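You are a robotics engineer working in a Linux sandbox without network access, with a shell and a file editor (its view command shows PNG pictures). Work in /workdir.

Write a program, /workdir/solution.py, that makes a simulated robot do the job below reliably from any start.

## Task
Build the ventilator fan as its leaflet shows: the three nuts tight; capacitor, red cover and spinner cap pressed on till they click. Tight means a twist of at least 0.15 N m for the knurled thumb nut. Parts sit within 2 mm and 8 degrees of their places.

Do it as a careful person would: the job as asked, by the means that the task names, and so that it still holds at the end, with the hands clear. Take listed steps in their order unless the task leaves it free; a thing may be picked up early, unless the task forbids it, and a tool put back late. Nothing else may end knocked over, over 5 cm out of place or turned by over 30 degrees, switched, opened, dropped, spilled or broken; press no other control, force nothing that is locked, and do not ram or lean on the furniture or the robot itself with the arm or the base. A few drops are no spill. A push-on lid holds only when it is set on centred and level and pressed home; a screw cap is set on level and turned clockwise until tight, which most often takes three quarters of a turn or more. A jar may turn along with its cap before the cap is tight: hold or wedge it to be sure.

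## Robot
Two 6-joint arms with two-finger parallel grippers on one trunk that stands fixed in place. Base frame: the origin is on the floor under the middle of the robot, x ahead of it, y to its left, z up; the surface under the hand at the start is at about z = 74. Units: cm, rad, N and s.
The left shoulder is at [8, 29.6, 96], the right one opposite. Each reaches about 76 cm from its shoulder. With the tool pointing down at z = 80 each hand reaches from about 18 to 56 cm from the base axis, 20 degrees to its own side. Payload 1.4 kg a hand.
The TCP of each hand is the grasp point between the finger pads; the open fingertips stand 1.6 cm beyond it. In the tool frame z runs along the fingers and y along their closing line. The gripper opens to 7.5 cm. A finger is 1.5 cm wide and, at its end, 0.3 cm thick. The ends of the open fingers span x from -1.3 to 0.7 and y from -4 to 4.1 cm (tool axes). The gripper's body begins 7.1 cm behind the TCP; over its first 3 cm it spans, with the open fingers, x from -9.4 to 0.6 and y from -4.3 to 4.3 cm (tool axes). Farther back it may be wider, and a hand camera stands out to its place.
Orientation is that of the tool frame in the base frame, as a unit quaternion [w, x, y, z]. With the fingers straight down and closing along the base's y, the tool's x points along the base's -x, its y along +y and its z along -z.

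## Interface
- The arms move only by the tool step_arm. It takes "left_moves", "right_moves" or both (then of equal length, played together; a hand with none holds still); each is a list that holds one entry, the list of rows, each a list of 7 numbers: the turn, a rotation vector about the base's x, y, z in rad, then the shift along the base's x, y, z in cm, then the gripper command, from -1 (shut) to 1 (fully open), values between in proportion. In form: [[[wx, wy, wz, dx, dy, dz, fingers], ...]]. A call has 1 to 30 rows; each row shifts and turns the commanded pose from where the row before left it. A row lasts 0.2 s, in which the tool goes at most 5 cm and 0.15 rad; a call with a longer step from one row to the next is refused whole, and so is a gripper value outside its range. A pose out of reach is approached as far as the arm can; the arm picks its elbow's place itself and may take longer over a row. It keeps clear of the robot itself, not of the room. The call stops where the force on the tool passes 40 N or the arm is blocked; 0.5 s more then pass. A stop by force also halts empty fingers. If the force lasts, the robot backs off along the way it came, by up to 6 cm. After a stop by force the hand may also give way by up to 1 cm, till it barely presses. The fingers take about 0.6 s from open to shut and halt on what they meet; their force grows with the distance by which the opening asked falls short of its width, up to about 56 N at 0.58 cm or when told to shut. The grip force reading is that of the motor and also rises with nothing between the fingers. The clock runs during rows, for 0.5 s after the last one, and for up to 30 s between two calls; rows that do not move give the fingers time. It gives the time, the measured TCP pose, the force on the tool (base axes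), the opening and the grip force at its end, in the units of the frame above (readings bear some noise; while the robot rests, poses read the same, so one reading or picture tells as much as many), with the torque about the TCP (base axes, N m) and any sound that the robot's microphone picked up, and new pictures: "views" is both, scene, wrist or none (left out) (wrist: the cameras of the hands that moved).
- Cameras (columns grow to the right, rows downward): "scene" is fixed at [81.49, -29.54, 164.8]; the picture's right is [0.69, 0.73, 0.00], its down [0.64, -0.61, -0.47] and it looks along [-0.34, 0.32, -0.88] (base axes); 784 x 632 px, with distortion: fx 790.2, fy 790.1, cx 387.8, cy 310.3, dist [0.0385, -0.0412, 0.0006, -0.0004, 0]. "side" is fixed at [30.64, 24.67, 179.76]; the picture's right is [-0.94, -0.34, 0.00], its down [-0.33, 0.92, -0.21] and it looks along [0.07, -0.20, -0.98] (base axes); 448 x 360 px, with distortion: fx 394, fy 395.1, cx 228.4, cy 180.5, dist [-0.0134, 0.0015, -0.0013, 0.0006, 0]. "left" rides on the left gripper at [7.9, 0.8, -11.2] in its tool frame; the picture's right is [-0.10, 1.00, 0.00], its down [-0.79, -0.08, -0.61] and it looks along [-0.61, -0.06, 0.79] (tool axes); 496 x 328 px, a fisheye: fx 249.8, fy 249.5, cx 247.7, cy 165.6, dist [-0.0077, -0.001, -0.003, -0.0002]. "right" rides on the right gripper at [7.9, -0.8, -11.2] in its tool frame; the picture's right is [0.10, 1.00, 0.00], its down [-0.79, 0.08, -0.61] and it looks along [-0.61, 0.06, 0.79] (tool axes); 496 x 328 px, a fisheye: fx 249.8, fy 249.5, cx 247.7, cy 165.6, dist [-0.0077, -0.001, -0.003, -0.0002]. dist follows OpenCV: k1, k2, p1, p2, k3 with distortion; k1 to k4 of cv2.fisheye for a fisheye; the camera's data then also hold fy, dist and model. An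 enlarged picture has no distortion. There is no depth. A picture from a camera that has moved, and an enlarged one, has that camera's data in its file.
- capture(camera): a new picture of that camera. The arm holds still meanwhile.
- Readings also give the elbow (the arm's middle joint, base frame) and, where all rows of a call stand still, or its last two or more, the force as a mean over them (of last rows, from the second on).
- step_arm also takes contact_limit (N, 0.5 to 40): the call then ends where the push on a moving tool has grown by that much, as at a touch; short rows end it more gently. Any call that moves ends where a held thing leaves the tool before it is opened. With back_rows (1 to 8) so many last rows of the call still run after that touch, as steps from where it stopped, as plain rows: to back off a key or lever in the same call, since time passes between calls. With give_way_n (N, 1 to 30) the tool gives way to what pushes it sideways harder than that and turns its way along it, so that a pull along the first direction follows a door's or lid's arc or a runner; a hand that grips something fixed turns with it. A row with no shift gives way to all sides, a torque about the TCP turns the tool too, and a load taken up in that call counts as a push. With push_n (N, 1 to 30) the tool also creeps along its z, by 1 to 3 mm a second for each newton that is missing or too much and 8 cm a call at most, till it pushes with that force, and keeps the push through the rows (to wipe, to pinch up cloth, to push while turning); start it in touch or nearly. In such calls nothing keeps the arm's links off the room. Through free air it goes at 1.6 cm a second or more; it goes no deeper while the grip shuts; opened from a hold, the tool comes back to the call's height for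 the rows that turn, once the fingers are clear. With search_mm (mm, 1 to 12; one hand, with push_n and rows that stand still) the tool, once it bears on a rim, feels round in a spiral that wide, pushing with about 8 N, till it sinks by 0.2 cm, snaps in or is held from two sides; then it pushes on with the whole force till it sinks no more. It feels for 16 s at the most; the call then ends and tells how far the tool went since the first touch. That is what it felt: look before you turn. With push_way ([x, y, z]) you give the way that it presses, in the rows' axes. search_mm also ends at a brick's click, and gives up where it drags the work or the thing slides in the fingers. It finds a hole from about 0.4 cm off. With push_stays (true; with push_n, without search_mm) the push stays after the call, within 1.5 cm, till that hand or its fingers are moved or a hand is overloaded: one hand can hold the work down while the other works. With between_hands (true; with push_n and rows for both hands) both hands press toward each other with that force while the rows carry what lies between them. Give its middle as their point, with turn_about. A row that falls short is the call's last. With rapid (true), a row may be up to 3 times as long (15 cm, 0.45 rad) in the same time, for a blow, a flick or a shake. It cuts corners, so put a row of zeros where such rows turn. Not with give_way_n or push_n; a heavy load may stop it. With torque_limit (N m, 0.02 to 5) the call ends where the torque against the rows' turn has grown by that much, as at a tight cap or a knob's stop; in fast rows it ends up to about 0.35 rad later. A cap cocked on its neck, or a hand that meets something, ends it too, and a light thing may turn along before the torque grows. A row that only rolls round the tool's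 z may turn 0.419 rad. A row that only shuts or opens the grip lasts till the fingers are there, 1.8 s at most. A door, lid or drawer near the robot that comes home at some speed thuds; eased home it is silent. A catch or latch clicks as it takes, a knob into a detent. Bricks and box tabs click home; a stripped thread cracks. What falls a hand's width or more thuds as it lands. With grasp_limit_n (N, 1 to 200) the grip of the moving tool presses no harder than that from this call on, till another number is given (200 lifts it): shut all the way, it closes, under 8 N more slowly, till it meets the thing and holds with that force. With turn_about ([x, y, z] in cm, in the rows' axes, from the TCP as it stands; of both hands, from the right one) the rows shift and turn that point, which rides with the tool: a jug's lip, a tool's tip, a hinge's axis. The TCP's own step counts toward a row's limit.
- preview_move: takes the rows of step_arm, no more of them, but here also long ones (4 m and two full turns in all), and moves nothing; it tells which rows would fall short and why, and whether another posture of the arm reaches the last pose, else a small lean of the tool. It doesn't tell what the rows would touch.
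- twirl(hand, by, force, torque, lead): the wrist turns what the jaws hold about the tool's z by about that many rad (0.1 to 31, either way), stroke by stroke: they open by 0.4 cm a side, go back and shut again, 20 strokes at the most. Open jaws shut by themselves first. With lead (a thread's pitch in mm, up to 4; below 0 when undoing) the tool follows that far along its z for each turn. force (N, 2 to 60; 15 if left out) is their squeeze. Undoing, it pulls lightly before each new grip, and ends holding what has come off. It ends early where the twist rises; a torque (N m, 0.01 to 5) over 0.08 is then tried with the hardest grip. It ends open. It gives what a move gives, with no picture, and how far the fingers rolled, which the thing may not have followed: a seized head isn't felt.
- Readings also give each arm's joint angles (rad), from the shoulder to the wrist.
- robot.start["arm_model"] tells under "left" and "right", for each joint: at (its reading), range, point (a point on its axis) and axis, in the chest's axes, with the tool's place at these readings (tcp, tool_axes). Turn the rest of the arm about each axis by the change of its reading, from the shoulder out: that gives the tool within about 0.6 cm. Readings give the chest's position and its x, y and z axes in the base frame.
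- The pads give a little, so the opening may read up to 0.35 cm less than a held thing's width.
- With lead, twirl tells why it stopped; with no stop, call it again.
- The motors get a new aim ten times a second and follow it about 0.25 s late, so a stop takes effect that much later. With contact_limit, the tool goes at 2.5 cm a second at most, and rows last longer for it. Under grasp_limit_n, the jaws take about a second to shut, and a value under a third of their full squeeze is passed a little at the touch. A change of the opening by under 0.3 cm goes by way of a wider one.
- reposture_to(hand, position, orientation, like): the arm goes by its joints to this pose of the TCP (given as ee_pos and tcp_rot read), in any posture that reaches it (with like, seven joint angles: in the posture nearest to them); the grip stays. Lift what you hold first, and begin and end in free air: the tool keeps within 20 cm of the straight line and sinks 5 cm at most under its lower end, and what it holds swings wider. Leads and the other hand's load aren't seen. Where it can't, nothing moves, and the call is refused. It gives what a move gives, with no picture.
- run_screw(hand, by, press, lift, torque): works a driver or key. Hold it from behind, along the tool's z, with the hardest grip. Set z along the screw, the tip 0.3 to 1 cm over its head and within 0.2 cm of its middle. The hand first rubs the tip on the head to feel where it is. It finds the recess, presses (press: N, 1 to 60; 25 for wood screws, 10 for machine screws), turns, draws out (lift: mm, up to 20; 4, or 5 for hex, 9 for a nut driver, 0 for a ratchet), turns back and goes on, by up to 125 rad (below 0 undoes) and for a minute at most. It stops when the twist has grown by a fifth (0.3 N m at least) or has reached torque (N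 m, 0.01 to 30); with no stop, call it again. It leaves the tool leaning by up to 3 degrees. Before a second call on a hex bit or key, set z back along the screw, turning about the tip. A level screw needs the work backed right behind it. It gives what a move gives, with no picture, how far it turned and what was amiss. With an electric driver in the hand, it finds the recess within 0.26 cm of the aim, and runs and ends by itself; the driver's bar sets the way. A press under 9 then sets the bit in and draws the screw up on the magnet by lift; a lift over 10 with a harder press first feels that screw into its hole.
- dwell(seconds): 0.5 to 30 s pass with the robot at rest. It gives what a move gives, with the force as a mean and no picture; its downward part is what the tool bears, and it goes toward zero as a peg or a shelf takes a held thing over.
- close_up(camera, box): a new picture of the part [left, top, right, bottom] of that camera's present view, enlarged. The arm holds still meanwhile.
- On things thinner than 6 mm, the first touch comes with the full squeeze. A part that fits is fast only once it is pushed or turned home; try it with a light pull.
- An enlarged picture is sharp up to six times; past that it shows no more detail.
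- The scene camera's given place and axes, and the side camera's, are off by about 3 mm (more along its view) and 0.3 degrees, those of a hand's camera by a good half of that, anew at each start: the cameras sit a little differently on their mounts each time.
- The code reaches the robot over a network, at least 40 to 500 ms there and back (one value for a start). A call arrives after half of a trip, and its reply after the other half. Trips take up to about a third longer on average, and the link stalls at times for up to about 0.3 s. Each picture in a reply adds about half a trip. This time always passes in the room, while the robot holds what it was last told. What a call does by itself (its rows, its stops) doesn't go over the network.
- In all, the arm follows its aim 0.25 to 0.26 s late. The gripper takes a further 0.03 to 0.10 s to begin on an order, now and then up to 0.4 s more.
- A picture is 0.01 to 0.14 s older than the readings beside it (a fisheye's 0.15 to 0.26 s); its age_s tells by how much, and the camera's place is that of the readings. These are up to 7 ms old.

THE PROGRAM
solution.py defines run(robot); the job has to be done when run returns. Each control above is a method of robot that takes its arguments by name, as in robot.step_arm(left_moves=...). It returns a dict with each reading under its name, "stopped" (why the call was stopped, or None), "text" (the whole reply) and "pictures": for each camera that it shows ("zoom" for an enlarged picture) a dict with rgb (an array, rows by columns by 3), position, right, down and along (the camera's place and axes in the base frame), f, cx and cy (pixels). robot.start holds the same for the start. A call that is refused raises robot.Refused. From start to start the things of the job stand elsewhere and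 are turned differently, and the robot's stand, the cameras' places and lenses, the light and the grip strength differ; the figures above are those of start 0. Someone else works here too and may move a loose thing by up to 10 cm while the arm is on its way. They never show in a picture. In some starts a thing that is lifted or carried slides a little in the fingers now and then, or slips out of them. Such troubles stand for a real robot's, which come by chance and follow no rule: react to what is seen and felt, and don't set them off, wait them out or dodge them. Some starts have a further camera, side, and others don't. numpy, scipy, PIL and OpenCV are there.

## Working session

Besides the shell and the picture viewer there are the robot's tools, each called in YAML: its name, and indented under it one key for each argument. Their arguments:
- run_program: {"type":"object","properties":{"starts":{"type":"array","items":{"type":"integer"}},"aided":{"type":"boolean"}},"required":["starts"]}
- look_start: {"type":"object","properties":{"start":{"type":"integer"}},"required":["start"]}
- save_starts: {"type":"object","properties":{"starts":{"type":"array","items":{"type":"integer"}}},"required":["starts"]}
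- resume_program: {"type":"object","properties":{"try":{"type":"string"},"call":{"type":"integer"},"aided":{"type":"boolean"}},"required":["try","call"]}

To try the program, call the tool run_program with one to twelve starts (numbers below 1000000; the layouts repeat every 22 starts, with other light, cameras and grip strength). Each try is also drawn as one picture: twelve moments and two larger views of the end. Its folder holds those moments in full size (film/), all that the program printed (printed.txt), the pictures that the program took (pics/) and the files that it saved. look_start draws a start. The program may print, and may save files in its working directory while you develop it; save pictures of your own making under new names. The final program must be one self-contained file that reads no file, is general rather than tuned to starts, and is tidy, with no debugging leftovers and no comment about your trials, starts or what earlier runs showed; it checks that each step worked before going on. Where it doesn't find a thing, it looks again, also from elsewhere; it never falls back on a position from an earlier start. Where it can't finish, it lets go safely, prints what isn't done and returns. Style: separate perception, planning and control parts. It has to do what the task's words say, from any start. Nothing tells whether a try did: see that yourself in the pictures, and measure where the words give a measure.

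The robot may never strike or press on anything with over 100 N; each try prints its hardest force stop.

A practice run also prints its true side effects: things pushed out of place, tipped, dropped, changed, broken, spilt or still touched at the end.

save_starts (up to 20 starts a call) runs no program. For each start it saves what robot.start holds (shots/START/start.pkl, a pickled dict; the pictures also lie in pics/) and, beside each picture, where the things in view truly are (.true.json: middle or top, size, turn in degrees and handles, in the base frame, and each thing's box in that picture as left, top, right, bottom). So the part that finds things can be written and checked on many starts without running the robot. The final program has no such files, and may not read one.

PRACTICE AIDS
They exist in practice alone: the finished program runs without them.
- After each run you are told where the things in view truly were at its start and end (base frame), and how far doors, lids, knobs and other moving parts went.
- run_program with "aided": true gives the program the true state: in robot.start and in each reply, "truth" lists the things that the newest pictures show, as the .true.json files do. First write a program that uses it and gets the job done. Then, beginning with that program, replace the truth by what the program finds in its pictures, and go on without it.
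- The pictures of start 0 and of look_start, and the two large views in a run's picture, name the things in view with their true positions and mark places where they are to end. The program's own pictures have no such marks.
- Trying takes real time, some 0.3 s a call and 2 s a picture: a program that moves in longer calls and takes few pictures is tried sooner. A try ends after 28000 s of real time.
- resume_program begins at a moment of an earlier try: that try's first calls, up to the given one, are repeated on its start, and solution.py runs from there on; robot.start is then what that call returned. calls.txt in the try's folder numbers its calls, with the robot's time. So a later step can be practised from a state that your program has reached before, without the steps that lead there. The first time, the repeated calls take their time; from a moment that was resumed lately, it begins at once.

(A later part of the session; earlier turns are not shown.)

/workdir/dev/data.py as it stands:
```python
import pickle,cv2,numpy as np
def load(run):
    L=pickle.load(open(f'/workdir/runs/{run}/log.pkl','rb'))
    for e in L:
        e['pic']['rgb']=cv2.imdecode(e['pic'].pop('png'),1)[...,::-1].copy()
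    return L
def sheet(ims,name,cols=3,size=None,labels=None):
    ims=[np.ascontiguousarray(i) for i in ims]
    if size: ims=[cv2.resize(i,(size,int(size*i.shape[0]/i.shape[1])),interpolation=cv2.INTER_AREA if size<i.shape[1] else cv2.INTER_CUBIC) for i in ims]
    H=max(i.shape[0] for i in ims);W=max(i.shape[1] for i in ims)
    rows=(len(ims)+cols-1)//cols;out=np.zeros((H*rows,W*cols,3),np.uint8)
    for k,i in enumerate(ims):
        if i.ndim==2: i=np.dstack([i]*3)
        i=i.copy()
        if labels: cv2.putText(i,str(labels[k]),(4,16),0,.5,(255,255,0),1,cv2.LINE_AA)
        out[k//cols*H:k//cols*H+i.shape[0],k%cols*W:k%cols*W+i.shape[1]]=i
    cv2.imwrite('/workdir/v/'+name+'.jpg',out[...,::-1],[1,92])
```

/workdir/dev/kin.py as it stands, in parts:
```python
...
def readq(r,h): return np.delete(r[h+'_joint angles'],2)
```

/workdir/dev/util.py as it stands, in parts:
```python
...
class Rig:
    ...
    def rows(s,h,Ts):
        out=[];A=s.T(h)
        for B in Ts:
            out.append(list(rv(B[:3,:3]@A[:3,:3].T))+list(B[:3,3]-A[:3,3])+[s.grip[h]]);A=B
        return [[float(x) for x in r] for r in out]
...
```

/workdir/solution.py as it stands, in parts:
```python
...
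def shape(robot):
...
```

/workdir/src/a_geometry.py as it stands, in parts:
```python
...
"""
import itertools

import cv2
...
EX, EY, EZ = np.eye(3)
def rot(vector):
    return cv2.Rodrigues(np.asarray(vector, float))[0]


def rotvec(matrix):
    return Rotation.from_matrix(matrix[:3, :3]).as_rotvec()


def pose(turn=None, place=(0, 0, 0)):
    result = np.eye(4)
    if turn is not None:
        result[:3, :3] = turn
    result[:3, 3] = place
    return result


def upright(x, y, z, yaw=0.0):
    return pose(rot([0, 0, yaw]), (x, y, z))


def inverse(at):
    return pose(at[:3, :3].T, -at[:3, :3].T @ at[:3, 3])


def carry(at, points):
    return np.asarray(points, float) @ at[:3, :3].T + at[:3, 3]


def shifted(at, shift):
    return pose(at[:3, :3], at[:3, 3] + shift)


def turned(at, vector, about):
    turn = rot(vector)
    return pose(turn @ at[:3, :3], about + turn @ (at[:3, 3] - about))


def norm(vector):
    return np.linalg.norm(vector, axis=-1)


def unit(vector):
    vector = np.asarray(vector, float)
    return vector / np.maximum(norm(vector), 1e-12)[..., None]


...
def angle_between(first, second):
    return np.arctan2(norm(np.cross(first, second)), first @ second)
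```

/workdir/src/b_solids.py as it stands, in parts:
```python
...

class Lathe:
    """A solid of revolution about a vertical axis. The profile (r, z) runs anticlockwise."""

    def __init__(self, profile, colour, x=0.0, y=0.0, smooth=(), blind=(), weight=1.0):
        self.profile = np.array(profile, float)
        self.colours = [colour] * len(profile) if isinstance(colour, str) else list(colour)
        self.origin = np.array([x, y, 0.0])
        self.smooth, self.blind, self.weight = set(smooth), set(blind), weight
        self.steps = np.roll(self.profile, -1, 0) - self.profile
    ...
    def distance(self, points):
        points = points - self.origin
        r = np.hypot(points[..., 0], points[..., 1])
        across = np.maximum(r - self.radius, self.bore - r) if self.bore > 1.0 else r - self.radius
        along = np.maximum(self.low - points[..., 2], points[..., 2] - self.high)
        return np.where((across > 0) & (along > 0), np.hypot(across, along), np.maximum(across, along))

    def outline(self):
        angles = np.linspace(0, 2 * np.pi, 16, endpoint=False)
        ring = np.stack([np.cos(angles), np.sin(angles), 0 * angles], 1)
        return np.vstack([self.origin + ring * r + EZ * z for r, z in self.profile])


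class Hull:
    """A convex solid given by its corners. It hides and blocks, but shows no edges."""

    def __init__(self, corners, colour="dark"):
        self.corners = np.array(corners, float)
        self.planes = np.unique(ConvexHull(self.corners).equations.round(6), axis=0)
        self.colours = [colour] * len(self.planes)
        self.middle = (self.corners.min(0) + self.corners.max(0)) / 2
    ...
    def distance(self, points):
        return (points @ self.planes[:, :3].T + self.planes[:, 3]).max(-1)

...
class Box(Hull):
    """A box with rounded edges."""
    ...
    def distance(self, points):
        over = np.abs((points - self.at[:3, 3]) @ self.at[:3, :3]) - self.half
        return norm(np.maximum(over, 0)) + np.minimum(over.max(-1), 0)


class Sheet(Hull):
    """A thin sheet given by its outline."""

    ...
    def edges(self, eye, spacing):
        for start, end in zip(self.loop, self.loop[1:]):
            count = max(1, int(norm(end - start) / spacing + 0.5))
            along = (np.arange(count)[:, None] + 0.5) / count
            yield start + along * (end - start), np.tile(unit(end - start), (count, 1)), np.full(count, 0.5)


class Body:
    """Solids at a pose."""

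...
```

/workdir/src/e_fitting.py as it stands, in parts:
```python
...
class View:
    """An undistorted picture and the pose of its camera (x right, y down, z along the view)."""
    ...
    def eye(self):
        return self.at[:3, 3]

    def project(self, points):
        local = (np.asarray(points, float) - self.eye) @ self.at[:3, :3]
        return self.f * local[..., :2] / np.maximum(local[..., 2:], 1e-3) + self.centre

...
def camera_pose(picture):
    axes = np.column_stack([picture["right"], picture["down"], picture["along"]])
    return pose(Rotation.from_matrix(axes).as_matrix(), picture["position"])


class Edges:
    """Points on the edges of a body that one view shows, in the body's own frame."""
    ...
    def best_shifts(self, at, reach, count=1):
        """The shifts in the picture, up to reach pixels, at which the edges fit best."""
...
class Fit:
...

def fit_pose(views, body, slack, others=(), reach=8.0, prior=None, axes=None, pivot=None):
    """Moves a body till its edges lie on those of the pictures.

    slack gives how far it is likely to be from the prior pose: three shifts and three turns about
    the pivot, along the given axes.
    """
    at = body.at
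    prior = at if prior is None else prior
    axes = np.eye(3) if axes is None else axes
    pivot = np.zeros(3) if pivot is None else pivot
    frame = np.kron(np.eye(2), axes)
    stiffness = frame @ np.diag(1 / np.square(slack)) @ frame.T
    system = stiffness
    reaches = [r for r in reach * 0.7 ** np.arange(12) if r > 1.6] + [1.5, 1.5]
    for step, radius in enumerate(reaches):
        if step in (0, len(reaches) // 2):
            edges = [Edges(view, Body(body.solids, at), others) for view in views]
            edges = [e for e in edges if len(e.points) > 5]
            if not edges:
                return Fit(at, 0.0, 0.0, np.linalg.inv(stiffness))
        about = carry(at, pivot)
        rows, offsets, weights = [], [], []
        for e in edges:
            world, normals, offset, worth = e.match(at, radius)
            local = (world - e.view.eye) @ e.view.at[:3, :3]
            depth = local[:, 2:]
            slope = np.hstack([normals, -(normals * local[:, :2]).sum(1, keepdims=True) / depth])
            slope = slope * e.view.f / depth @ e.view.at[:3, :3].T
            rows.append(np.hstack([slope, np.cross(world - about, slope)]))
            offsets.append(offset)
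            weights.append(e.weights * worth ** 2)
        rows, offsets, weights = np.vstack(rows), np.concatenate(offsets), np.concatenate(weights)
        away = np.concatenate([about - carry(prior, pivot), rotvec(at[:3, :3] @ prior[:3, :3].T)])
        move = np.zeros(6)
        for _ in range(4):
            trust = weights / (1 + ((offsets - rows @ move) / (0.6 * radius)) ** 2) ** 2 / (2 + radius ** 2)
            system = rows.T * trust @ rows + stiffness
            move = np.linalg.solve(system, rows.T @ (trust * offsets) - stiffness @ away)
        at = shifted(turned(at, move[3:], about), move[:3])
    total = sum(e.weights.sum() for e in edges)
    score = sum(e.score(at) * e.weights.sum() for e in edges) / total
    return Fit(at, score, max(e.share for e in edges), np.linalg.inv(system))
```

View /workdir/v/a.jpg

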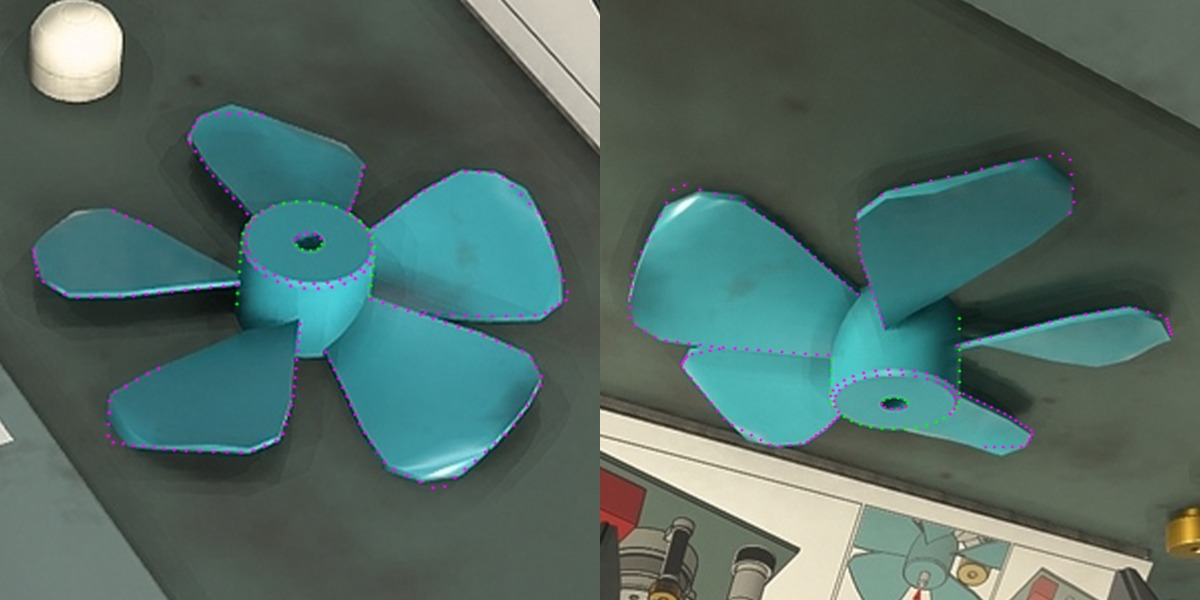

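```bash
cd /workdir; cat > src/c_robot.py <<'EOF'
# ======================================================================================
# Models: the arms and their grippers
# ======================================================================================

SIDES = {"left": 1.0, "right": -1.0}
LOWEST = np.array([-2.583, -1.535, 0.3, -1.535, 0.035, -2.059])
HIGHEST = np.array([3.019, 2.059, 3.054, 1.535, 3.106, 2.059])
UPPER_ARM, FOREARM, WRIST, HAND = 26.4, np.array([24.5, 0, 6.0]), 7.4, np.array([4.4, 0, 16.63])
DOWN = np.diag([-1.0, 1, -1])
FINGERTIP, WIDEST = 1.6, 7.5


def tool_turn(heading, tilt=0.0):
    """Fingers that close level and lean from straight down toward a heading."""
    return rot([0, 0, heading]) @ rot([0, -tilt, 0]) @ DOWN


class Linkage:
    """The six joints of one arm."""

    def __init__(self, side, chest):
        self.sign = SIDES[side]
        self.base = np.array(chest) + [6, 30 * self.sign, 0]

    def chain(self, q):
        """The tool's pose, and a point on each joint's axis."""
        swivel = rot([0, 0, -self.sign * q[0]])
        shoulder = self.base + 2 * swivel[:, 0]
        elbow = shoulder + swivel @ [UPPER_ARM * np.sin(q[1]), 0, UPPER_ARM * np.cos(q[1])]
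        wrist = elbow + swivel @ rot([0, q[1] + q[2] - np.pi / 2, 0]) @ FOREARM
        turn = swivel @ rot([0, q[1] + q[2] + q[3] - np.pi, 0])
        knuckle = wrist - WRIST * turn[:, 2]
        turn = turn @ rot([self.sign * (q[4] - np.pi / 2), 0, 0]) @ rot([0, 0, self.sign * q[5]]) @ DOWN
        return pose(turn, knuckle + turn @ HAND), np.array([self.base, shoulder, elbow, wrist, knuckle])

    def tool(self, q):
        return self.chain(q)[0]

    def joints(self, tool):
        """The joint angles for a pose of the tool, whatever their limits; None if it is too far."""
        x, y, z = tool[:3, 3] - tool[:3, :3] @ HAND - self.base
        swivel = np.arctan2(y, x)
        turn = rot([0, 0, -swivel]) @ tool[:3, :3] @ DOWN
        pitch, roll = np.arctan2(turn[0, 2], turn[2, 2]), np.arctan2(turn[1, 0], turn[1, 1])
        lean = -np.arcsin(np.clip(turn[1, 2], -1, 1))
        out, up, lower = np.hypot(x, y) - 2 + WRIST * np.sin(pitch), z + WRIST * np.cos(pitch), norm(FOREARM)
        cosine = (out ** 2 + up ** 2 - UPPER_ARM ** 2 - lower ** 2) / (2 * UPPER_ARM * lower)
        if abs(cosine) > 1:
            return None
        bend = np.arccos(cosine)
        shoulder = np.arctan2(out, up) - np.arctan2(lower * np.sin(bend), UPPER_ARM + lower * cosine)
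        elbow = bend + np.arctan2(FOREARM[2], FOREARM[0])
        return np.array([-self.sign * swivel, shoulder, elbow, pitch - shoulder - elbow + np.pi,
                         np.pi / 2 + self.sign * lean, self.sign * roll])

    def loads(self, q):
        """Roughly the torques of the arm's own weight on its three level joints, in N m."""
        tool, points = self.chain(q)
        out = unit(points[1] - points[0])
        masses = np.array([points[2], points[3], (points[4] + tool[:3, 3]) / 2]) @ out
        return np.array([0.1 * (masses[k:] - points[k + 1] @ out).sum() for k in range(3)])


def limit_margin(q):
    return min((q - LOWEST).min(), (HIGHEST - q).min())


FINGER_SECTIONS = [(FINGERTIP, -0.55, 0.22), (-1.1, -3.2, 0.65), (-3.9, -6.0, 2.1), (-5.0, -9.4, 2.8),
                   (-6.6, -9.4, 2.8)]
PALM = [Box((10.2, 9.2, 2.4), (-4.5, 0, -7.8), weight=0), Box((7, 6, 14), (-5, 0, -16), weight=0)]
CAMERA_MOUNT = [Box((10, 2, 1.2), (3.5, 0, -12.2), weight=0),
                Hull([(x, y, z) for x, z in ((8.9, -10.4), (6.9, -12), (10.4, -12.4), (8.4, -13.9)) for y in (-2, 2)])]


@functools.cache
def finger_solids(tenths):
    """Both fingers at an opening in mm; each section gives z, the least x and the thickness."""
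    return [Hull([(x, side * (tenths / 20 + y), z) for z, least, thickness in pair
                  for x in (least, 0.6) for y in (0, thickness)])
            for pair in itertools.pairwise(FINGER_SECTIONS) for side in (-1, 1)]


def gripper_body(tool, opening):
    return Body(finger_solids(round(10 * opening)) + PALM, tool)


EOF
cat > src/d_parts.py <<'EOF'
# ======================================================================================
# Models: the fan's parts. Each has its origin in the middle of its underside
# ======================================================================================

STUDS = [4.8 * np.array([np.cos(a), np.sin(a)]) for a in np.radians([-90, 30, 150])]
CLIP, HOLDER = (-6.2, -4.8), (5.8, -5.2)


def sleeve(bore, radius, low, high, colour, x=0.0, y=0.0, chamfer=0.0, **options):
    profile = [(bore, low), (radius, low), (radius, high), (bore, high)]
    if chamfer:
        profile[2:] = [(radius, high), (bore + chamfer, high), (bore, high - chamfer)]
    return Lathe(profile, colour, x, y, **options)


def ears(low, high, bore, colour):
    solids = []
    for x, y in STUDS:
        solids.append(sleeve(bore, 0.75, low, high, colour, x, y))
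        solids.append(Box((1.2, 1.1, high - low), (0.8 * x, 0.8 * y, (low + high) / 2), colour,
                          np.arctan2(y, x), weight=0))
    return solids


class Kind:
    """What all things of one sort share.

    period is the turn about z after which they look the same (0 for any turn). bands are the places
    for the fingers: the width there, and from which height to which.
    """

    def __init__(self, name, solids, period=0.0, bands=(), two_ended=False):
        self.name, self.solids, self.period, self.bands, self.two_ended = name, solids, period, bands, two_ended
        self.outline = Body(solids).outline()
        self.height, self.radius = self.outline[:, 2].max(), norm(self.outline[:, :2]).max()
        self.middle = EZ * self.height / 2
        self.cloud = np.vstack([solid.cloud() for solid in solids])


FRAME = Kind("frame", [
    Box((17, 15, 0.4), (0, 0, 0.2), "plate", bevel=0.08),
    Box((5.0, 1.6, 0.01), (0, 5.8, 0.405), "white"),
    Lathe([(2.75, 0.4), (3.35, 0.4), (3.35, 2.5), (3.1, 2.5), (3.02, 2.42), (3.02, 2.1), (2.75, 2.1)], "grey",
          blind=[0]),
    sleeve(1.55, 2.75, 0.4, 0.6, "grey", blind=[0, 1]),
    Lathe([(1.21, 0.4), (1.55, 0.4), (1.55, 1.43), (1.29, 1.43), (1.21, 1.35)], "grey", blind=[0, 1]),
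    sleeve(0.58, 1.21, 0.4, 0.9, "grey", blind=[0, 1]),
    sleeve(1.28, 1.53, 0.4, 1.77, "black", *CLIP, chamfer=0.13),
    Box((3.18, 2.19, 0.95), (*HOLDER, 0.875), "brown", bevel=0.03),
    Box((2.47, 1.28, 0.01), (*HOLDER, 1.355), "brown"),
    *ears(0.4, 1.1, 0.0, "grey"),
    *(Lathe([(0, 1.1), (0.21, 1.1), (0.21, 6.45), (0.1, 6.6), (0, 6.6)], "steel", *stud) for stud in STUDS),
], 2 * np.pi, [(6.7, 0.9, 2.5)])
BOARD = Kind("board", [
    Box((27.05, 16.25, 1.2), (0, 0, 0.6), "wood", bevel=0.1),
    sleeve(0.48, 1.58, 1.2, 2.05, "brown", 10.5),
    *(sleeve(0, 0.2, 1.2, 2.7, "steel", 5.1, y) for y in (-5.4, 0, 5.4)),
    *(sleeve(0, 0.22, 1.2, 1.7, "steel", *at) for at in ((-5.7, -5.4), (-5.7, 0), (-5.7, 5.4), (-0.3, 5.4))),
], 2 * np.pi)
CAPACITOR = Kind("capacitor", [
    Lathe([(0, 0), (1.25, 0), (1.25, 4.8), (1.05, 5.0), (0, 5.0)], "white"),
], bands=[(2.5, 1.8, 4.8)])
FUSE = Kind("fuse carrier", [Box((2.4, 1.2, 2.0), (0, 0, 1.0), "white", bevel=0.1)], np.pi, [((2.4, 1.2), 0.9, 2.0)])
COVER = Kind("red cover", [Box((3.8, 2.84, 3.1), (0, 0, 1.55), "red", bevel=0.26)], np.pi, [((3.8, 2.84), 1.0, 2.9)])
TUBE = Kind("tube", [sleeve(0.27, 0.6, 0, 4.0, "black", chamfer=0.08)], bands=[(1.2, 1.5, 4.0)], two_ended=True)
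BEARING = Kind("bearing", [
    Lathe([(0.42, 0), (0.6, 0), (0.95, 0), (1.2, 0), (1.2, 0.75), (1.15, 0.8), (0.95, 0.8), (0.6, 0.8), (0.47, 0.8),
           (0.42, 0.75)], ["steel", "red", "steel", "steel", "steel", "steel", "red", "steel", "steel", "steel"]),
], bands=[(2.4, 0.2, 0.8)], two_ended=True)
STATOR = Kind("stator", [
    sleeve(1.75, 3.0, 0.75, 3.05, "iron"),
    Lathe([(1.9, 3.05), (2.6, 3.05), (2.61, 3.44), (2.5, 3.7), (2.25, 3.8), (2.0, 3.7), (1.89, 3.44)], "copper",
          smooth=range(7), blind=[0, 1]),
    sleeve(1.9, 2.6, 0, 0.75, "copper", weight=0),
], bands=[(6.0, 1.5, 3.05)])
ROTOR = Kind("rotor", [
    sleeve(0, 0.39, 0, 1.5, "steel", blind=[2]),
    sleeve(0, 1.63, 1.5, 3.65, "steel"),
    sleeve(0, 0.39, 3.65, 6.6, "steel"),
    Lathe([(0, 6.6), (0.29, 6.6), (0.29, 9.9), (0.2, 10), (0, 10)], "steel"),
], bands=[(0.78, 4.8, 6.5), (0.58, 7.0, 9.8)])
SPACER = Kind("nylon spacer", [sleeve(0.42, 0.75, 0, 1.0, "white", chamfer=0.06)], bands=[(1.5, 0.25, 1.0)],
              two_ended=True)
SHIELD = Kind("end shield", [
    sleeve(1.2, 3.35, 0, 1.57, "grey", blind=[0, 3]),
    sleeve(0.57, 1.58, 1.57, 2.75, "grey", blind=[0]),
    *ears(1.25, 1.6, 0.28, "grey"),
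], 2 * np.pi / 3, [(3.16, 1.8, 2.75)])
NUT = Kind("nut", [
    Lathe([(0.26, 0), (0.7, 0), (0.7, 0.42), (1.09, 0.42), (1.09, 1.4), (0.26, 1.4)], "brass"),
], bands=[(2.2, 0.45, 1.4)])
COLLAR = Kind("collar", [sleeve(0.315, 0.9, 0, 0.9, "orange", chamfer=0.05)], bands=[(1.8, 0.2, 0.9)], two_ended=True)
BLADE = [(1.3, -0.58, 0.25), (3.73, -1.73, 0.25), (4.95, -2.12, 0.25), (5.83, -1.6, 0.25), (6.2, 0, 0.7),
         (5.83, 1.6, 1.15), (4.95, 2.12, 1.15), (3.73, 1.73, 1.15), (1.3, 0.58, 1.15)]
PROPELLER = Kind("propeller", [
    Lathe([(0.31, 0), (1.49, 0), (1.49, 2.12), (1.41, 2.2), (0.31, 2.2)], "teal"),
    *(Sheet(carry(upright(0, 0, 0, k * 2 * np.pi / 5), BLADE), "teal") for k in range(5)),
], 2 * np.pi / 5, [(3.0, 1.35, 2.2)])
CAP = Kind("spinner cap", [
    Lathe([(0, 0), (1.1, 0), (1.1, 1.1), (0.89, 1.55), (0.18, 1.98), (0, 1.98)], "white", smooth=[2, 3, 4]),
], bands=[(2.2, 0.25, 1.1)])


class Thing(Body):
    """One thing in the room. error is how far off its place may be."""

    def __init__(self, kind, at, error=0.4):
        super().__init__(kind.solids, at)
        self.kind, self.error = kind, error

    @property
    def middle(self):
        return carry(self.at, self.kind.middle)

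    @property
    def tilt(self):
        return angle_between(self.at[:3, 2], EZ)

    def outline(self):
        return carry(self.at, self.kind.outline)


EOF
cat > src/f_calibration.py <<'EOF'
# ======================================================================================
# Perception: where a hand truly is
# ======================================================================================

class Calibration:
    """Learns from the hand's pictures how the true hand lies off its readings (a Kalman filter).

    The state: joint offsets, sag of the level joints, the base's error, the camera mount's error,
    and the error in the pose of the thing last seen.
    """

    OFFSETS, SAG, BASE, MOUNT, THING = slice(0, 6), slice(6, 9), slice(9, 15), slice(15, 21), slice(21, 27)

    def __init__(self, linkage, mount):
        self.linkage, self.mount = linkage, mount
        self.state = np.zeros(27)
        self.state[self.SAG] = 0.002
        self.spread = np.diag(np.square([0.05] * 6 + [0.0015] * 3 + [0.3, 0.3, 0.1] + [0.002] * 3
                                        + [0.15] * 3 + [0.003] * 3 + [1] * 6))
        self.last_seen = None

    def _bent(self, q, state):
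        return state[self.OFFSETS] + np.r_[0, state[self.SAG] * self.linkage.loads(q), 0, 0]

    def _stand(self, state):
        return nudged(pose(None, self.linkage.base), state[self.BASE]) @ pose(None, -self.linkage.base)

    def tool(self, q, state=None):
        state = self.state if state is None else state
        return self._stand(state) @ self.linkage.tool(q + self._bent(q, state))

    def lens(self, state=None):
        """The camera's pose in the tool's frame."""
        return nudged(self.mount, (self.state if state is None else state)[self.MOUNT])

    def readings(self, tool, margin=0.02):
        """The joint readings at which the true tool has a pose; None if it is out of reach."""
        true = self.linkage.joints(inverse(self._stand(self.state)) @ tool)
        if true is None or limit_margin(true) < margin:
            return None
        q = true - self._bent(true - self.state[self.OFFSETS], self.state)
        return q if limit_margin(q) >= margin else None

    def _as_seen(self, q, state):
        """The last seen thing's pose from the camera."""
        return inverse(self.tool(q, state) @ self.lens(state)) @ nudged(self.last_seen, state[self.THING])

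    def _slopes(self, q, state, camera):
        here = camera @ self._as_seen(q, state)
        return here, np.column_stack([offset_between(here, camera @ self._as_seen(q, state + 1e-5 * step)) / 1e-5
                                      for step in np.eye(len(state))])

    def regard(self, at, spread):
        """Makes a thing the subject of the next pictures."""
        self.last_seen, self.state[self.THING] = at, 0
        self.spread[self.THING], self.spread[:, self.THING] = 0, 0
        self.spread[self.THING, self.THING] = spread

    def expect(self, q, noise):
        """The camera's pose, where the subject should appear, and the spread of that."""
        camera = self.tool(q) @ self.lens()
        here, slopes = self._slopes(q, self.state, camera)
        return camera, here, slopes @ self.spread @ slopes.T + noise

    def learn(self, q, camera, fit, noise):
        """Takes in where the subject did appear, and gives its pose."""
        state = self.state
        for _ in range(3):
            here, slopes = self._slopes(q, state, camera)
            expected = slopes @ self.spread @ slopes.T + noise
            gain = self.spread @ slopes.T @ np.linalg.inv(expected)
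            state = self.state + gain @ (offset_between(here, fit.at) + slopes @ (state - self.state))
        kept = np.eye(len(state)) - gain @ slopes
        self.state, self.spread = state, kept @ self.spread @ kept.T + gain @ (noise + fit.spread) @ gain.T
        return nudged(self.last_seen, state[self.THING])


EOF
python - <<'EOF'
import re
s=open('/workdir/src/a_geometry.py').read()
s=s.replace('import itertools\n','import functools\nimport itertools\n')
s=s.replace('''def rotvec(matrix):
    return Rotation.from_matrix(matrix[:3, :3]).as_rotvec()
''','''def rotvec(matrix):
    skew = 0.5 * np.array([matrix[2, 1] - matrix[1, 2], matrix[0, 2] - matrix[2, 0], matrix[1, 0] - matrix[0, 1]])
    cosine = (np.trace(matrix[:3, :3]) - 1) / 2
    if cosine < -0.9:
        return Rotation.from_matrix(matrix[:3, :3]).as_rotvec()
    return unit(skew) * np.arctan2(norm(skew), cosine)
''')
s=s.replace('''def norm(vector):
    return np.linalg.norm(vector, axis=-1)
''','''def nudged(at, offset):
    """A pose after a shift and a turn about its own origin, six numbers in the outer axes."""
    return pose(rot(offset[3:]) @ at[:3, :3], at[:3, 3] + offset[:3])


def offset_between(start, end):
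    return np.concatenate([end[:3, 3] - start[:3, 3], rotvec(end[:3, :3] @ start[:3, :3].T)])


def spread_of(shifts, turns, axes=np.eye(3), pivot=np.zeros(3)):
    """The covariance of a pose that may shift along the axes and turn about a point beside its origin."""
    slopes = np.block([[axes, np.cross(pivot, axes.T).T], [np.zeros((3, 3)), axes]])
    return slopes * np.square(np.concatenate([np.broadcast_to(v, 3) for v in (shifts, turns)])) @ slopes.T


def norm(vector):
    return np.sqrt(np.square(vector).sum(-1))
''')
open('/workdir/src/a_geometry.py','w').write(s)
s=open('/workdir/src/b_solids.py').read()
s=s.replace('''        return np.vstack([self.origin + ring * r + EZ * z for r, z in self.profile])
''','''        return np.vstack([self.origin + ring * r + EZ * z for r, z in self.profile])

    def cloud(self):
        """Points on the surface, close enough together to tell when a finger meets it."""
        rings = []
        for r, _, z in strung(np.insert(np.vstack([self.profile, self.profile[:1]]), 1, 0, axis=1), 0.5):
            angles = np.linspace(0, 2 * np.pi, max(6, int(2 * np.pi * r / 0.4)), endpoint=False)
            rings.append(self.origin + np.stack([r * np.cos(angles), r * np.sin(angles), z + 0 * angles], 1))
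        return np.vstack(rings)
''')
s=s.replace('''class Lathe:''','''def strung(corners, spacing):
    """Points along the line through some corners."""
    return np.vstack([np.linspace(a, b, 1 + int(norm(b - a) / spacing), endpoint=False)
                      for a, b in itertools.pairwise(corners)])


class Lathe:''')
s=s.replace('''        return norm(np.maximum(over, 0)) + np.minimum(over.max(-1), 0)
''','''        return norm(np.maximum(over, 0)) + np.minimum(over.max(-1), 0)

    def cloud(self):
        return strung(self.corners[[0, 1, 3, 2, 0, 4, 5, 1, 5, 7, 3, 7, 6, 2, 6, 4]], 0.4)
''')
s=s.replace('''np.tile(unit(end - start), (count, 1)), np.full(count, 0.5)
''','''np.tile(unit(end - start), (count, 1)), np.full(count, 0.5)

    def cloud(self):
        return strung(self.loop, 0.4)
''')
open('/workdir/src/b_solids.py','w').write(s)
s=open('/workdir/src/e_fitting.py').read()
a=s.index('def fit_pose');b=s.index('    system = stiffness')
s=s[:a]+'''def fit_pose(views, body, prior, spread, others=(), reach=8.0):
    """Moves a body till its edges lie on those of the pictures, staying as near the prior as its spread asks."""
    at, stiffness = body.at, np.linalg.inv(spread)
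'''+s[b:]
s=s.replace("np.linalg.inv(stiffness))\n        about = carry(at, pivot)\n","spread)\n")
s=s.replace("np.cross(world - about, slope)","np.cross(world - at[:3, 3], slope)")
s=s.replace('''        away = np.concatenate([about - carry(prior, pivot), rotvec(at[:3, :3] @ prior[:3, :3].T)])
        move = np.zeros(6)''','''        away, move = offset_between(prior, at), np.zeros(6)''')
s=s.replace("at = shifted(turned(at, move[3:], about), move[:3])","at = nudged(at, move)")
s=s.rstrip()+'''


def search_pose(views, body, spread, others=(), tries=3):
    """As fit_pose, for a body that may appear many pixels off in the first view."""
    view, prior = views[0], body.at
    edges = Edges(view, body, others)
    if len(edges.points) < 8:
        return Fit(prior, 0.0, 0.0, spread)
    middle = carry(prior, edges.points.mean(0))
    slopes = np.hstack([np.eye(3), np.cross(np.eye(3), middle - prior[:3, 3]).T])
    slopes = np.column_stack([view.project(middle + 0.01 * step) - view.project(middle) for step in slopes.T]) / 0.01
    in_picture = slopes @ spread @ slopes.T
    reach = np.clip(3 * np.sqrt(np.linalg.eigvalsh(in_picture)[-1]), 9, 130)
    fits = []
    for _, shift in edges.best_shifts(prior, reach, tries):
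        start = nudged(prior, spread @ slopes.T @ np.linalg.solve(in_picture, shift))
        fits.append(fit_pose(views, Body(body.solids, start), prior, spread, others))
    return max(fits, key=lambda fit: fit.score * min(1, fit.share / edges.share))


'''
open('/workdir/src/e_fitting.py','w').write(s)
EOF
cat > dev/lib.py <<'EOF'
import glob,sys
sys.path.insert(0,'/workdir/dev')
for _f in sorted(glob.glob('/workdir/src/*.py')): exec(compile(open(_f).read(),_f,'exec'))
from data import *
import json,time,os
np.set_printoptions(precision=2,suppress=True,linewidth=170,legacy='1.25')
KINDS={'frame':FRAME,'tube':TUBE,'bearing':BEARING,'stator':STATOR,'rotor':ROTOR,'spacer':SPACER,'shield':SHIELD,'collar':COLLAR,'propeller':PROPELLER,'carrier':FUSE,'nut':NUT}
def true_things(tr):
    return [Thing(KINDS[t['name'].split()[-1]],upright(*t['centre'][:2],t['foot_top_z'][0],np.radians(t['yaw']))) for t in tr if t['name'].split()[-1] in KINDS]
def shot(st): return json.load(open(f'/workdir/shots/{st%22}/pics/000_scene.true.json'))['things']
def draw(view,bodies,others=(),crop=True,up=2):
    im=cv2.resize(view.rgb,None,fx=up,fy=up,interpolation=cv2.INTER_CUBIC) if up!=1 else view.rgb.copy();allp=[]
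    for b in bodies:
        e=Edges(view,b,others);_,px,_=e.in_picture(b.at);allp.append(px)
        for p,w in zip(px,e.weights): cv2.circle(im,tuple(np.round(((p+.5)*up-.5)*16).astype(int).tolist()),12,(0,255,0) if w>.6 else (255,0,255),-1,cv2.LINE_AA,4)
    px=np.vstack(allp) if allp else []
    if crop and len(px):
        c=(px.min(0)+px.max(0))/2*up;h=((px.max(0)-px.min(0)).max()/2+15)*up
        im=cv2.getRectSubPix(im,(int(2*h),int(2*h)),tuple(c))
    return im
EOF
cat > /tmp/t.py <<'EOF'
exec(open('/workdir/dev/lib.py').read())
import kin
for st in (0,2,3,4,10,17):
    L=load(f'005_start{st}');S=pickle.load(open(f'/workdir/shots/{st}/start.pkl','rb'));F=true_things(shot(st))[0]
    for h in SIDES:
        lk=Linkage(h,(0,0,96));M=inverse(lk.tool(kin.readq(S,h)))@camera_pose(S['pictures'][h]);c=Calibration(lk,M)
        c.regard(F.at,spread_of([.4,.4,.02],[.001,.001,.02]));out=[];t0=time.time()
        for e in L:
            if e['tag']=='posez' and e['cam']==h:
                q=lk.joints(camera_pose(e['pic'])@inverse(M));dq=q-kin.readq(e['read'],h)
                N=spread_of(.06,.002);cam,here,sp=c.expect(q,N);v=View(e['pic'],cam)
                f=search_pose([v],Body(F.solids,here),sp,[gripper_body(c.tool(q),7.5)]);d=offset_between(here,f.at)
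                if f.score>.4: c.learn(q,cam,f,N)
                out.append('%.2f/%.2f/%.1f(%d)'%(f.score,norm(d[:3]),np.degrees(norm(d[3:])),1e4*abs(dq).max()))
        print(st,h[0],*out,'%.1fs'%(time.time()-t0),c.state[15:18])
EOF
OPENBLAS_NUM_THREADS=1 python /tmp/t.py
```

```text
0 l 0.48/0.91/1.6(22) 0.46/0.20/0.3(20) 0.50/0.24/0.1(134) 0.48/0.18/0.2(19) 0.48/0.05/0.0(15) 0.48/0.15/0.1(69) 0.49/0.08/0.0(12) 0.8s [ 0.05 -0.05  0.02]
0 r 0.49/1.14/3.0(19) 0.51/0.22/0.0(30) 0.49/0.21/0.1(20) 0.49/0.18/0.3(39) 0.47/0.22/0.1(26) 0.47/0.17/0.2(20) 0.49/0.07/0.1(13) 0.8s [ 0.04 -0.08  0.13]
2 l 0.50/2.61/5.0(9) 0.48/0.23/0.2(37) 0.48/0.16/0.1(29) 0.49/0.16/0.1(56) 0.48/0.19/0.1(86) 0.48/0.13/0.1(49) 0.47/0.16/0.1(85) 0.8s [ 0.19  0.05 -0.01]
2 r 0.47/1.61/5.7(70) 0.48/0.50/0.7(25) 0.46/0.16/0.2(21) 0.46/0.12/0.1(15) 0.44/0.25/0.2(21) 0.46/0.04/0.0(38) 0.48/0.15/0.0(16) 0.7s [-0.    0.07  0.1 ]
3 l 0.40/2.98/5.5(18) 0.38/2.98/5.2(19) 0.44/3.38/7.0(29) 0.45/0.18/0.5(34) 0.47/0.06/0.2(18) 0.48/0.18/0.3(52) 0.47/0.10/0.2(53) 0.8s [ 0.05 -0.04  0.08]
3 r 0.45/2.00/3.4(59) 0.46/0.13/0.2(32) 0.45/0.11/0.2(25) 0.45/0.12/0.1(14) 0.47/0.21/0.2(49) 0.45/0.13/0.1(17) 0.46/0.03/0.0(12) 0.7s [-0.05  0.05  0.02]
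4 l 0.44/1.57/2.8(35) 0.44/0.02/0.1(37) 0.43/0.23/0.3(40) 0.44/0.49/0.2(48) 0.44/0.13/0.0(63) 0.46/0.20/0.1(35) 0.46/0.07/0.1(30) 0.8s [ 0.22 -0.1  -0.05]
4 r 0.49/0.61/4.8(37) 0.49/0.30/0.4(27) 0.49/0.40/0.2(18) 0.49/0.12/0.2(27) 0.48/0.27/0.1(25) 0.50/0.08/0.1(18) 0.47/0.23/0.3(32) 0.8s [ 0.09  0.05 -0.1 ]
10 l 0.49/2.17/5.3(17) 0.52/0.18/0.4(60) 0.48/0.25/0.2(14) 0.50/0.10/0.1(41) 0.49/0.20/0.2(37) 0.50/0.17/0.1(15) 0.51/0.09/0.1(23) 0.8s [ 0.07  0.1  -0.16]
10 r 0.48/1.38/2.7(80) 0.49/0.31/0.2(92) 0.48/0.11/0.1(28) 0.46/0.04/0.1(41) 0.47/0.17/0.1(42) 0.48/0.06/0.0(54) 0.48/0.11/0.0(38) 0.8s [ 0.15 -0.01  0.07]
17 l 0.49/1.63/3.5(36) 0.49/0.14/0.1(13) 0.47/0.12/0.1(32) 0.47/0.21/0.1(24) 0.47/0.04/0.1(13) 0.46/0.36/0.1(19) 0.46/0.18/0.1(35) 0.8s [ 0.08 -0.11 -0.17]
17 r 0.48/1.75/5.6(30) 0.48/0.38/0.4(56) 0.47/0.09/0.1(11) 0.46/0.14/0.1(10) 0.48/0.21/0.2(102) 0.47/0.11/0.1(32) 0.47/0.03/0.0(36) 0.8s [ 0.01 -0.03 -0.04]
```

```bash
cd /workdir; df -h . | tail -1; ls runs/007_start22/pics | head; cat runs/007_start22/calls.txt | head -8; du -sh runs; python -c "
import pickle
S=pickle.load(open('shots/0/start.pkl','rb'));p=S['pictures']['left'];print({k:v for k,v in p.items() if k!='rgb'})"
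cat > src/h_planning.py <<'EOF'
# ======================================================================================
# Planning: clearances, grips, free spots and routes
# ======================================================================================

class Room:
    """The things on the table, and the bounds of the table itself."""

    def __init__(self):
        self.things = []
        self.near, self.left = 20.0, 40.0

    def of_kind(self, kind):
        return [thing for thing in self.things if thing.kind is kind]

    def without(self, *things):
        return [thing for thing in self.things if thing not in things]

    def support(self, place):
        """The height of the table or the board under a place."""
        for board in self.of_kind(BOARD):
            if (np.abs(carry(inverse(board.at), [*place[:2], 0])[:2]) < board.solids[0].half[:2]).all():
                return TABLE + 2 * board.solids[0].half[2]
        return TABLE

    def bounds_clearance(self, points):
        x, y, z = points.T
        return min((z - TABLE).min(), (self.left - y).min(), np.maximum(x - self.near, z - TABLE - 14).min())


def clearance(body, corners, things):
    """How far a body with these corners stays from some things; exact up to about 2 cm."""
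    low, high = corners.min(0) - 2, corners.max(0) + 2
    least, clouds = 2.0, []
    for thing in things:
        size = thing.kind.radius + thing.kind.height / 2
        if (thing.middle + size > low).all() and (thing.middle - size < high).all():
            cloud = carry(thing.at, thing.kind.cloud)
            clouds.append(cloud[((cloud > low) & (cloud < high)).all(1)])
            if thing.kind.radius > 2.5:
                least = min(least, thing.distance(corners).min())
    if clouds and len(points := np.vstack(clouds)):
        least = min(least, body.distance(points).min())
    return least


def hand_clearance(room, tool, opening, things):
    """The hand's least distance from the things, and that from the table and its bounds."""
    hand = Body(finger_solids(round(10 * opening)) + PALM + CAMERA_MOUNT, tool)
    corners = hand.outline()
    return clearance(hand, corners, things), room.bounds_clearance(corners)


def load_clearance(room, kind, at, things):
    corners = carry(at, kind.outline)
    return min(clearance(Body(kind.solids, at), corners, things), room.bounds_clearance(corners))


def flipped(thing):
    return thing.at @ turned(np.eye(4), np.pi * EX, thing.kind.middle)


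class Grip:
    """A way to hold a thing: hold is the tool's pose in the thing's frame at the pose start."""

    def __init__(self, start, hold, width, lean):
        self.start, self.hold, self.width, self.lean = start, hold, width, lean
        self.opening = min(width + 1.6, WIDEST)

    @property
    def tool(self):
        return self.start @ self.hold


def closing_lines(at, width):
    """The level lines along which the fingers can close on a band, in its thing's frame, and the widths."""
    up = at[2, :3]
    if not np.isscalar(width):
        return [(sign * line, w) for line, w in zip((EX, EY), width) for sign in (1, -1) if abs(line @ up) < 0.35]
    if abs(up[2]) > 0.98:
        return [(rot([0, 0, angle])[:, 1], width) for angle in np.radians(np.arange(0, 360, 10))]
    return [(sign * unit(np.cross(EZ, up)), width) for sign in (1, -1)]


def grips(room, thing):
    """Ways to hold a thing. Their lean is the tilt that the tool has when the thing is upright."""
    starts = [thing.at] + [flipped(thing)] * thing.kind.two_ended
    floor = min(thing.outline()[:, 2].min(), room.support(thing.middle))
    for at, (band, low, high) in itertools.product(starts, thing.kind.bands):
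        for (line, width), lean in itertools.product(closing_lines(at, band), np.radians(np.arange(-55, 56, 5))):
            turn = tool_turn(np.arctan2(-line[0], line[1]), lean)
            sine, _, cosine = -(at[:3, :3] @ turn)[2]
            if cosine < 0.55:
                continue
            depth = np.clip((high - low) / 2, 0.25, 0.9)
            height = min(low + depth * np.cos(lean) + 0.58 * abs(np.sin(lean)), high - 0.15)
            room_below = carry(at, EZ * height)[2] - floor - 0.17
            depth = min(depth, (room_below - 0.58 * abs(sine)) / cosine)
            yield Grip(at, pose(turn, EZ * height - turn[:, 2] * (FINGERTIP - depth)), width, lean)


def awkwardness(arm, tools):
    """A cost for how near its limits an arm comes at some poses; None if one is out of reach."""
    worst = 0.0
    for tool in tools:
        q = arm.calibration.readings(tool)
        if q is None:
            return None
        worst = max(worst, 0.25 * abs(q[5]) + 0.4 * abs(q[4] - np.pi / 2) + 2 * max(0, 0.7 - q[2])
                    + 4 * max(0, 0.1 - limit_margin(q)))
    return worst


def backed_off(tool, distance):
    return shifted(tool, -distance * tool[:3, 2])


def crowding(room, tools, opening, things, least=0.05):
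    """A cost for how near the hand comes to things at some poses; None if it meets one."""
    worst = 0.0
    for tool in tools:
        from_things, from_bounds = hand_clearance(room, tool, opening, things)
        if from_things < least or from_bounds < 0.05:
            return None
        worst = max(worst, 3 * max(0, 0.7 - from_things))
    return worst


def cheapest(options, surcharge, patience=60):
    """The best of some (cost, option) pairs once a further cost, dear to work out, is added."""
    best, best_cost, tried = None, np.inf, 0
    for cost, option in sorted(options, key=lambda pair: pair[0]):
        if cost >= best_cost or tried > patience:
            break
        extra = surcharge(option)
        tried += best is not None
        if extra is not None and cost + extra < best_cost:
            best, best_cost = option, cost + extra
    return best, best_cost


def best_grip(room, arm, thing, allowed):
    """The best grip with which an arm can lift a thing, and its cost. allowed gives a grip's own cost or None."""
    others, options = room.without(thing), []
    for grip in grips(room, thing):
        cost = awkwardness(arm, [grip.tool, shifted(grip.tool, 1.5 * EZ), backed_off(grip.tool, 4)])
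        if cost is not None and (own := allowed(grip)) is not None:
            options.append((cost + own, grip))

    def surcharge(grip):
        if hand_clearance(room, grip.tool, grip.width + 0.4, [thing])[0] < 0:
            return None
        for spare, extra in ((1.6, 0.0), (1.0, 0.4), (0.6, 1.0)):
            grip.opening = min(grip.width + spare, WIDEST)
            cost = crowding(room, [grip.tool, backed_off(grip.tool, 1.5), backed_off(grip.tool, 3)], grip.opening, others)
            if cost is not None:
                return cost + extra
        return None

    return cheapest(options, surcharge)


def best_release(room, arm, hold, width, places, rise, things):
    """The best of some places for a held thing, reached from so far above, and its cost."""
    options = []
    for place in places:
        tools = [shifted(place @ hold, EZ * height) for height in (0, rise / 2, rise)]
        cost = awkwardness(arm, tools + [shifted(tools[0], -0.7 * EZ)])
        if cost is not None:
            options.append((cost, (place, tools)))
    best, cost = cheapest(options, lambda option: crowding(room, option[1], width + 0.6, things), 20)
    return best and best[0], cost


def turns_of(at, period):
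    return [at @ upright(0, 0, 0, angle) for angle in np.arange(0, 2 * np.pi - 0.01, period or np.radians(10))]


def free_spots(room, thing, keep_clear=()):
    """Places on the table with room round them, each with how much room it has."""
    x, y = np.meshgrid(np.arange(room.near + 6, 50, 2.0), np.arange(-42, room.left - 7, 2.0))
    spots = np.stack([x.ravel(), y.ravel(), np.full(x.size, TABLE + 0.3)], 1)
    gaps = np.full(len(spots), 9.0)
    for other in [*room.without(thing), *keep_clear]:
        gaps = np.minimum(gaps, footprint_distance(other, spots) - thing.kind.radius)
    return [(spot[:2], gap) for spot, gap in zip(spots, gaps) if gap > 1.5]


def footprint_distance(thing, points):
    corners = thing.outline()[:, :2]
    planes = ConvexHull(corners).equations
    return (points[:, :2] @ planes[:, :2].T + planes[:, 2]).max(1)


def raised(arm, tool, height):
    """Joint readings for the tool lifted to a height, and drawn in as far as that takes."""
    tool = shifted(tool, EZ * max(0, height - tool[2, 3]))
    inward = unit((arm.linkage.base - tool[:3, 3]) * [1, 1, 0])
    for pull in sorted(range(-12, 25), key=abs):
        q = arm.calibration.readings(shifted(tool, inward * pull))
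        if q is not None:
            return q
    return None


def route(room, arm, goal):
    """Joint readings along the lowest way to the goal's on which the hand and its load stay clear."""
    things = room.without(arm.load)

    def gap(q):
        tool = arm.calibration.tool(q)
        least = min(hand_clearance(room, tool, arm.opening, things))
        if arm.load:
            least = min(least, load_clearance(room, arm.load.kind, tool @ inverse(arm.hold), things))
        return least

    ends = [(arm.linkage.tool(q)[:3, 3], gap(q)) for q in (arm.q, goal)]
    best, best_shortfall = [arm.q, goal], np.inf
    for height in (0, 80, 84, 88, 92, 96, 100):
        vias = [raised(arm, arm.calibration.tool(q), height) for q in (arm.q, goal)]
        path = [arm.q] + [q for q in vias if q is not None] + [goal]
        shortfall = 0.0
        for q in strung(np.array(path), 0.04):
            place = arm.linkage.tool(q)[:3, 3]
            wanted = min(1.8, *(free - 0.15 + 0.3 * norm((place - end)[:2]) for end, free in ends))
            shortfall = max(shortfall, wanted - gap(q))
            if shortfall >= best_shortfall:
                break
        if shortfall < best_shortfall:
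            best, best_shortfall = path, shortfall
        if shortfall <= 0:
            break
    return best


EOF
cat > src/i_arm.py <<'EOF'
# ======================================================================================
# Control: one arm
# ======================================================================================

class Setback(Exception):
    """A step did not go as planned; it may be tried again."""


class Link:
    """The robot and its newest readings."""

    def __init__(self, robot):
        self.robot, self.readings = robot, dict(robot.start)

    def call(self, control, **arguments):
        try:
            reply = getattr(self.robot, control)(**arguments)
        except self.robot.Refused as refusal:
            raise Setback(f"the robot refused {control}: {refusal}") from refusal
        self.readings.update(reply)
        return reply

    def close_up(self, camera, box):
        return self.call("close_up", camera=camera, box=[int(round(side)) for side in box])["pictures"]["zoom"]


def box_round(pixels, size, margin, aspect=1.0):
    """A box inside a picture of that size, round some pixels, not enlarged more than is sharp."""
    low, high = np.clip([pixels.min(0) - margin, pixels.max(0) + margin], 0, size)
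    width = np.clip(max((high - low) * [1, aspect]), size[0] / 6, min(size[0], size[1] * aspect))
    extent = np.array([width, width / aspect])
    corner = np.clip((low + high - extent) / 2, 0, size - extent)
    return [*corner, *(corner + extent)]


class Arm:
    """Moves one hand. Poses of the tool are true ones, as the calibration tells them."""

    def __init__(self, link, side):
        self.link, self.side = link, side
        self.linkage = Linkage(side, link.readings["chest position"])
        self.optics = link.robot.start["pictures"][side]
        self.aim = self.linkage.tool(self.q)
        self.calibration = Calibration(self.linkage, inverse(self.aim) @ camera_pose(self.optics))
        self.fingers = 1.0
        self.load, self.hold = None, None

    def reading(self, name):
        return self.link.readings[f"{self.side}_{name}"]

    @property
    def q(self):
        return np.delete(self.reading("joint angles"), 2)

    @property
    def tool(self):
        return self.calibration.tool(self.q)

    @property
    def opening(self):
        return self.reading("gripper_width")

    def send(self, rows, **options):
        """Plays rows of shifts and turns. It gives why the arm was stopped, if it was."""
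        for first in range(0, len(rows), 30):
            moves = [[*map(float, row[3:]), *map(float, row[:3]), self.fingers] for row in rows[first:first + 30]]
            stopped = self.link.call("step_arm", **{f"{self.side}_moves": [moves]}, **options)["stopped"]
            if stopped or "push_n" in options:
                self.aim = self.linkage.tool(self.q)
            if stopped:
                return stopped
        return None

    def play(self, joints, rest=0, **options):
        aims = [self.aim] + [self.linkage.tool(q) for q in joints]
        self.aim = aims[-1]
        return self.send([offset_between(a, b) for a, b in itertools.pairwise(aims)] + [np.zeros(6)] * rest, **options)

    def follow(self, path, speed=18.0):
        """Goes through some joint readings, starting and ending gently."""
        fine = np.vstack([strung(np.array(path), 0.02), path[-1]])
        tools = [self.linkage.tool(q) for q in fine]
        steps = np.array([offset_between(a, b) for a, b in itertools.pairwise(tools)])
        times = np.r_[0, np.cumsum(np.maximum(norm(steps[:, :3]) / speed, norm(steps[:, 3:]) / 0.65) + 1e-9)]
        count = int(times[-1] / 0.2) + 3
        pace = np.minimum(np.minimum(np.arange(count), np.arange(count)[::-1]) * 0.4 + 0.25, 1)
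        at_times = np.cumsum(pace) / pace.sum() * times[-1]
        self.aim = tools[0]
        joints = np.column_stack([np.interp(at_times, times, column) for column in fine.T])
        if stopped := self.play(joints, rest=1):
            raise Setback(f"the {self.side} arm was stopped on its way: {stopped}")

    def glide(self, goal, speed=5.0, rest=0, **options):
        """Goes straight to a pose. It gives why the arm was stopped, if it was."""
        start = self.calibration.tool(self.linkage.joints(self.aim))
        offset = offset_between(start, goal)
        count = int(max(norm(offset[:3]) / (0.2 * speed), norm(offset[3:]) / 0.1)) + 1
        joints = [self.calibration.readings(nudged(start, offset * (k + 1) / count), -0.1) for k in range(count)]
        if any(q is None for q in joints):
            raise Setback(f"the {self.side} arm cannot reach that far")
        return self.play(joints, rest, **options)

    def settle(self, goal, across=0.07, along=0.12, tries=6):
        """Makes up for the joints' lag till the fingertips are at a pose. It gives what is left."""
        self.glide(goal, rest=1)
        for attempt in range(tries + 1):
            error = offset_between(self.tool, goal)
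            if attempt == tries or norm(error[:2]) < across and abs(error[2]) < along and norm(error[3:]) < 0.015:
                return error
            self.send([np.clip(0.7 * error, -1, 1) * [1, 1, 1, 0.1, 0.1, 0.1] + np.r_[0, 0, 0, 0.5 * error[3:]].clip(-0.05, 0.05)])

    def set_fingers(self, opening, **options):
        self.fingers = float(np.clip(2 * opening / WIDEST - 1, -1, 1))
        self.send([np.zeros(6)] * 2, **options)

    def picture_of(self, points, margin=1.0):
        """A picture round some points, and the joint readings when it was taken."""
        camera = self.tool @ self.calibration.lens()
        local = carry(inverse(camera), points)
        across = norm(local[:, :2])
        pixels = local[:, :2] * (np.arctan2(across, local[:, 2]) / across)[:, None] * self.optics["f"]
        pixels += [self.optics["cx"], self.optics["cy"]]
        size = np.array(self.optics["rgb"].shape[1::-1])
        picture = self.link.close_up(self.side, box_round(pixels, size, margin * self.optics["f"] / norm(local.mean(0))))
        q = self.linkage.joints(camera_pose(picture) @ inverse(self.calibration.mount))
        return picture, self.q if q is None else q


EOF
sed -i 's/self.send(\[np.clip(0.7 \* error, -1, 1).*$/self.send([np.clip(0.7 * error, -NUDGE, NUDGE)])/' src/i_arm.py
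sed -i 's/^class Setback(Exception):/NUDGE = np.array([1.0] * 3 + [0.05] * 3)\n\n\nclass Setback(Exception):/' src/i_arm.py
```

```text
/dev/vda        252G  1.7G   80G   2% /
000_left.json
000_left.png
000_right.json
000_right.png
000_scene.json
000_scene.png
000_side.json
000_side.png
005_zoom.json
005_zoom.png
1 1.9 s step_arm
2 5.1 s step_arm
3 6.4 s step_arm
4 6.6 s close_up
5 8.6 s step_arm
6 8.8 s close_up
7 14.2 s step_arm
8 15.9 s step_arm
214M	runs
{'position': array([ 23.55,  24.69, 113.48]), 'right': array([ 0.0987,  0.9951, -0.0074]), 'down': array([ 0.7851, -0.0733,  0.615 ]), 'along': array([ 0.6115, -0.0665, -0.7885]), 'f': 249.8, 'cx': 247.7, 'cy': 165.6, 'fy': 249.5, 'dist': array([-0.0077, -0.001 , -0.003 , -0.0002]), 'model': 'fisheye', 'age_s': 0.178}
```

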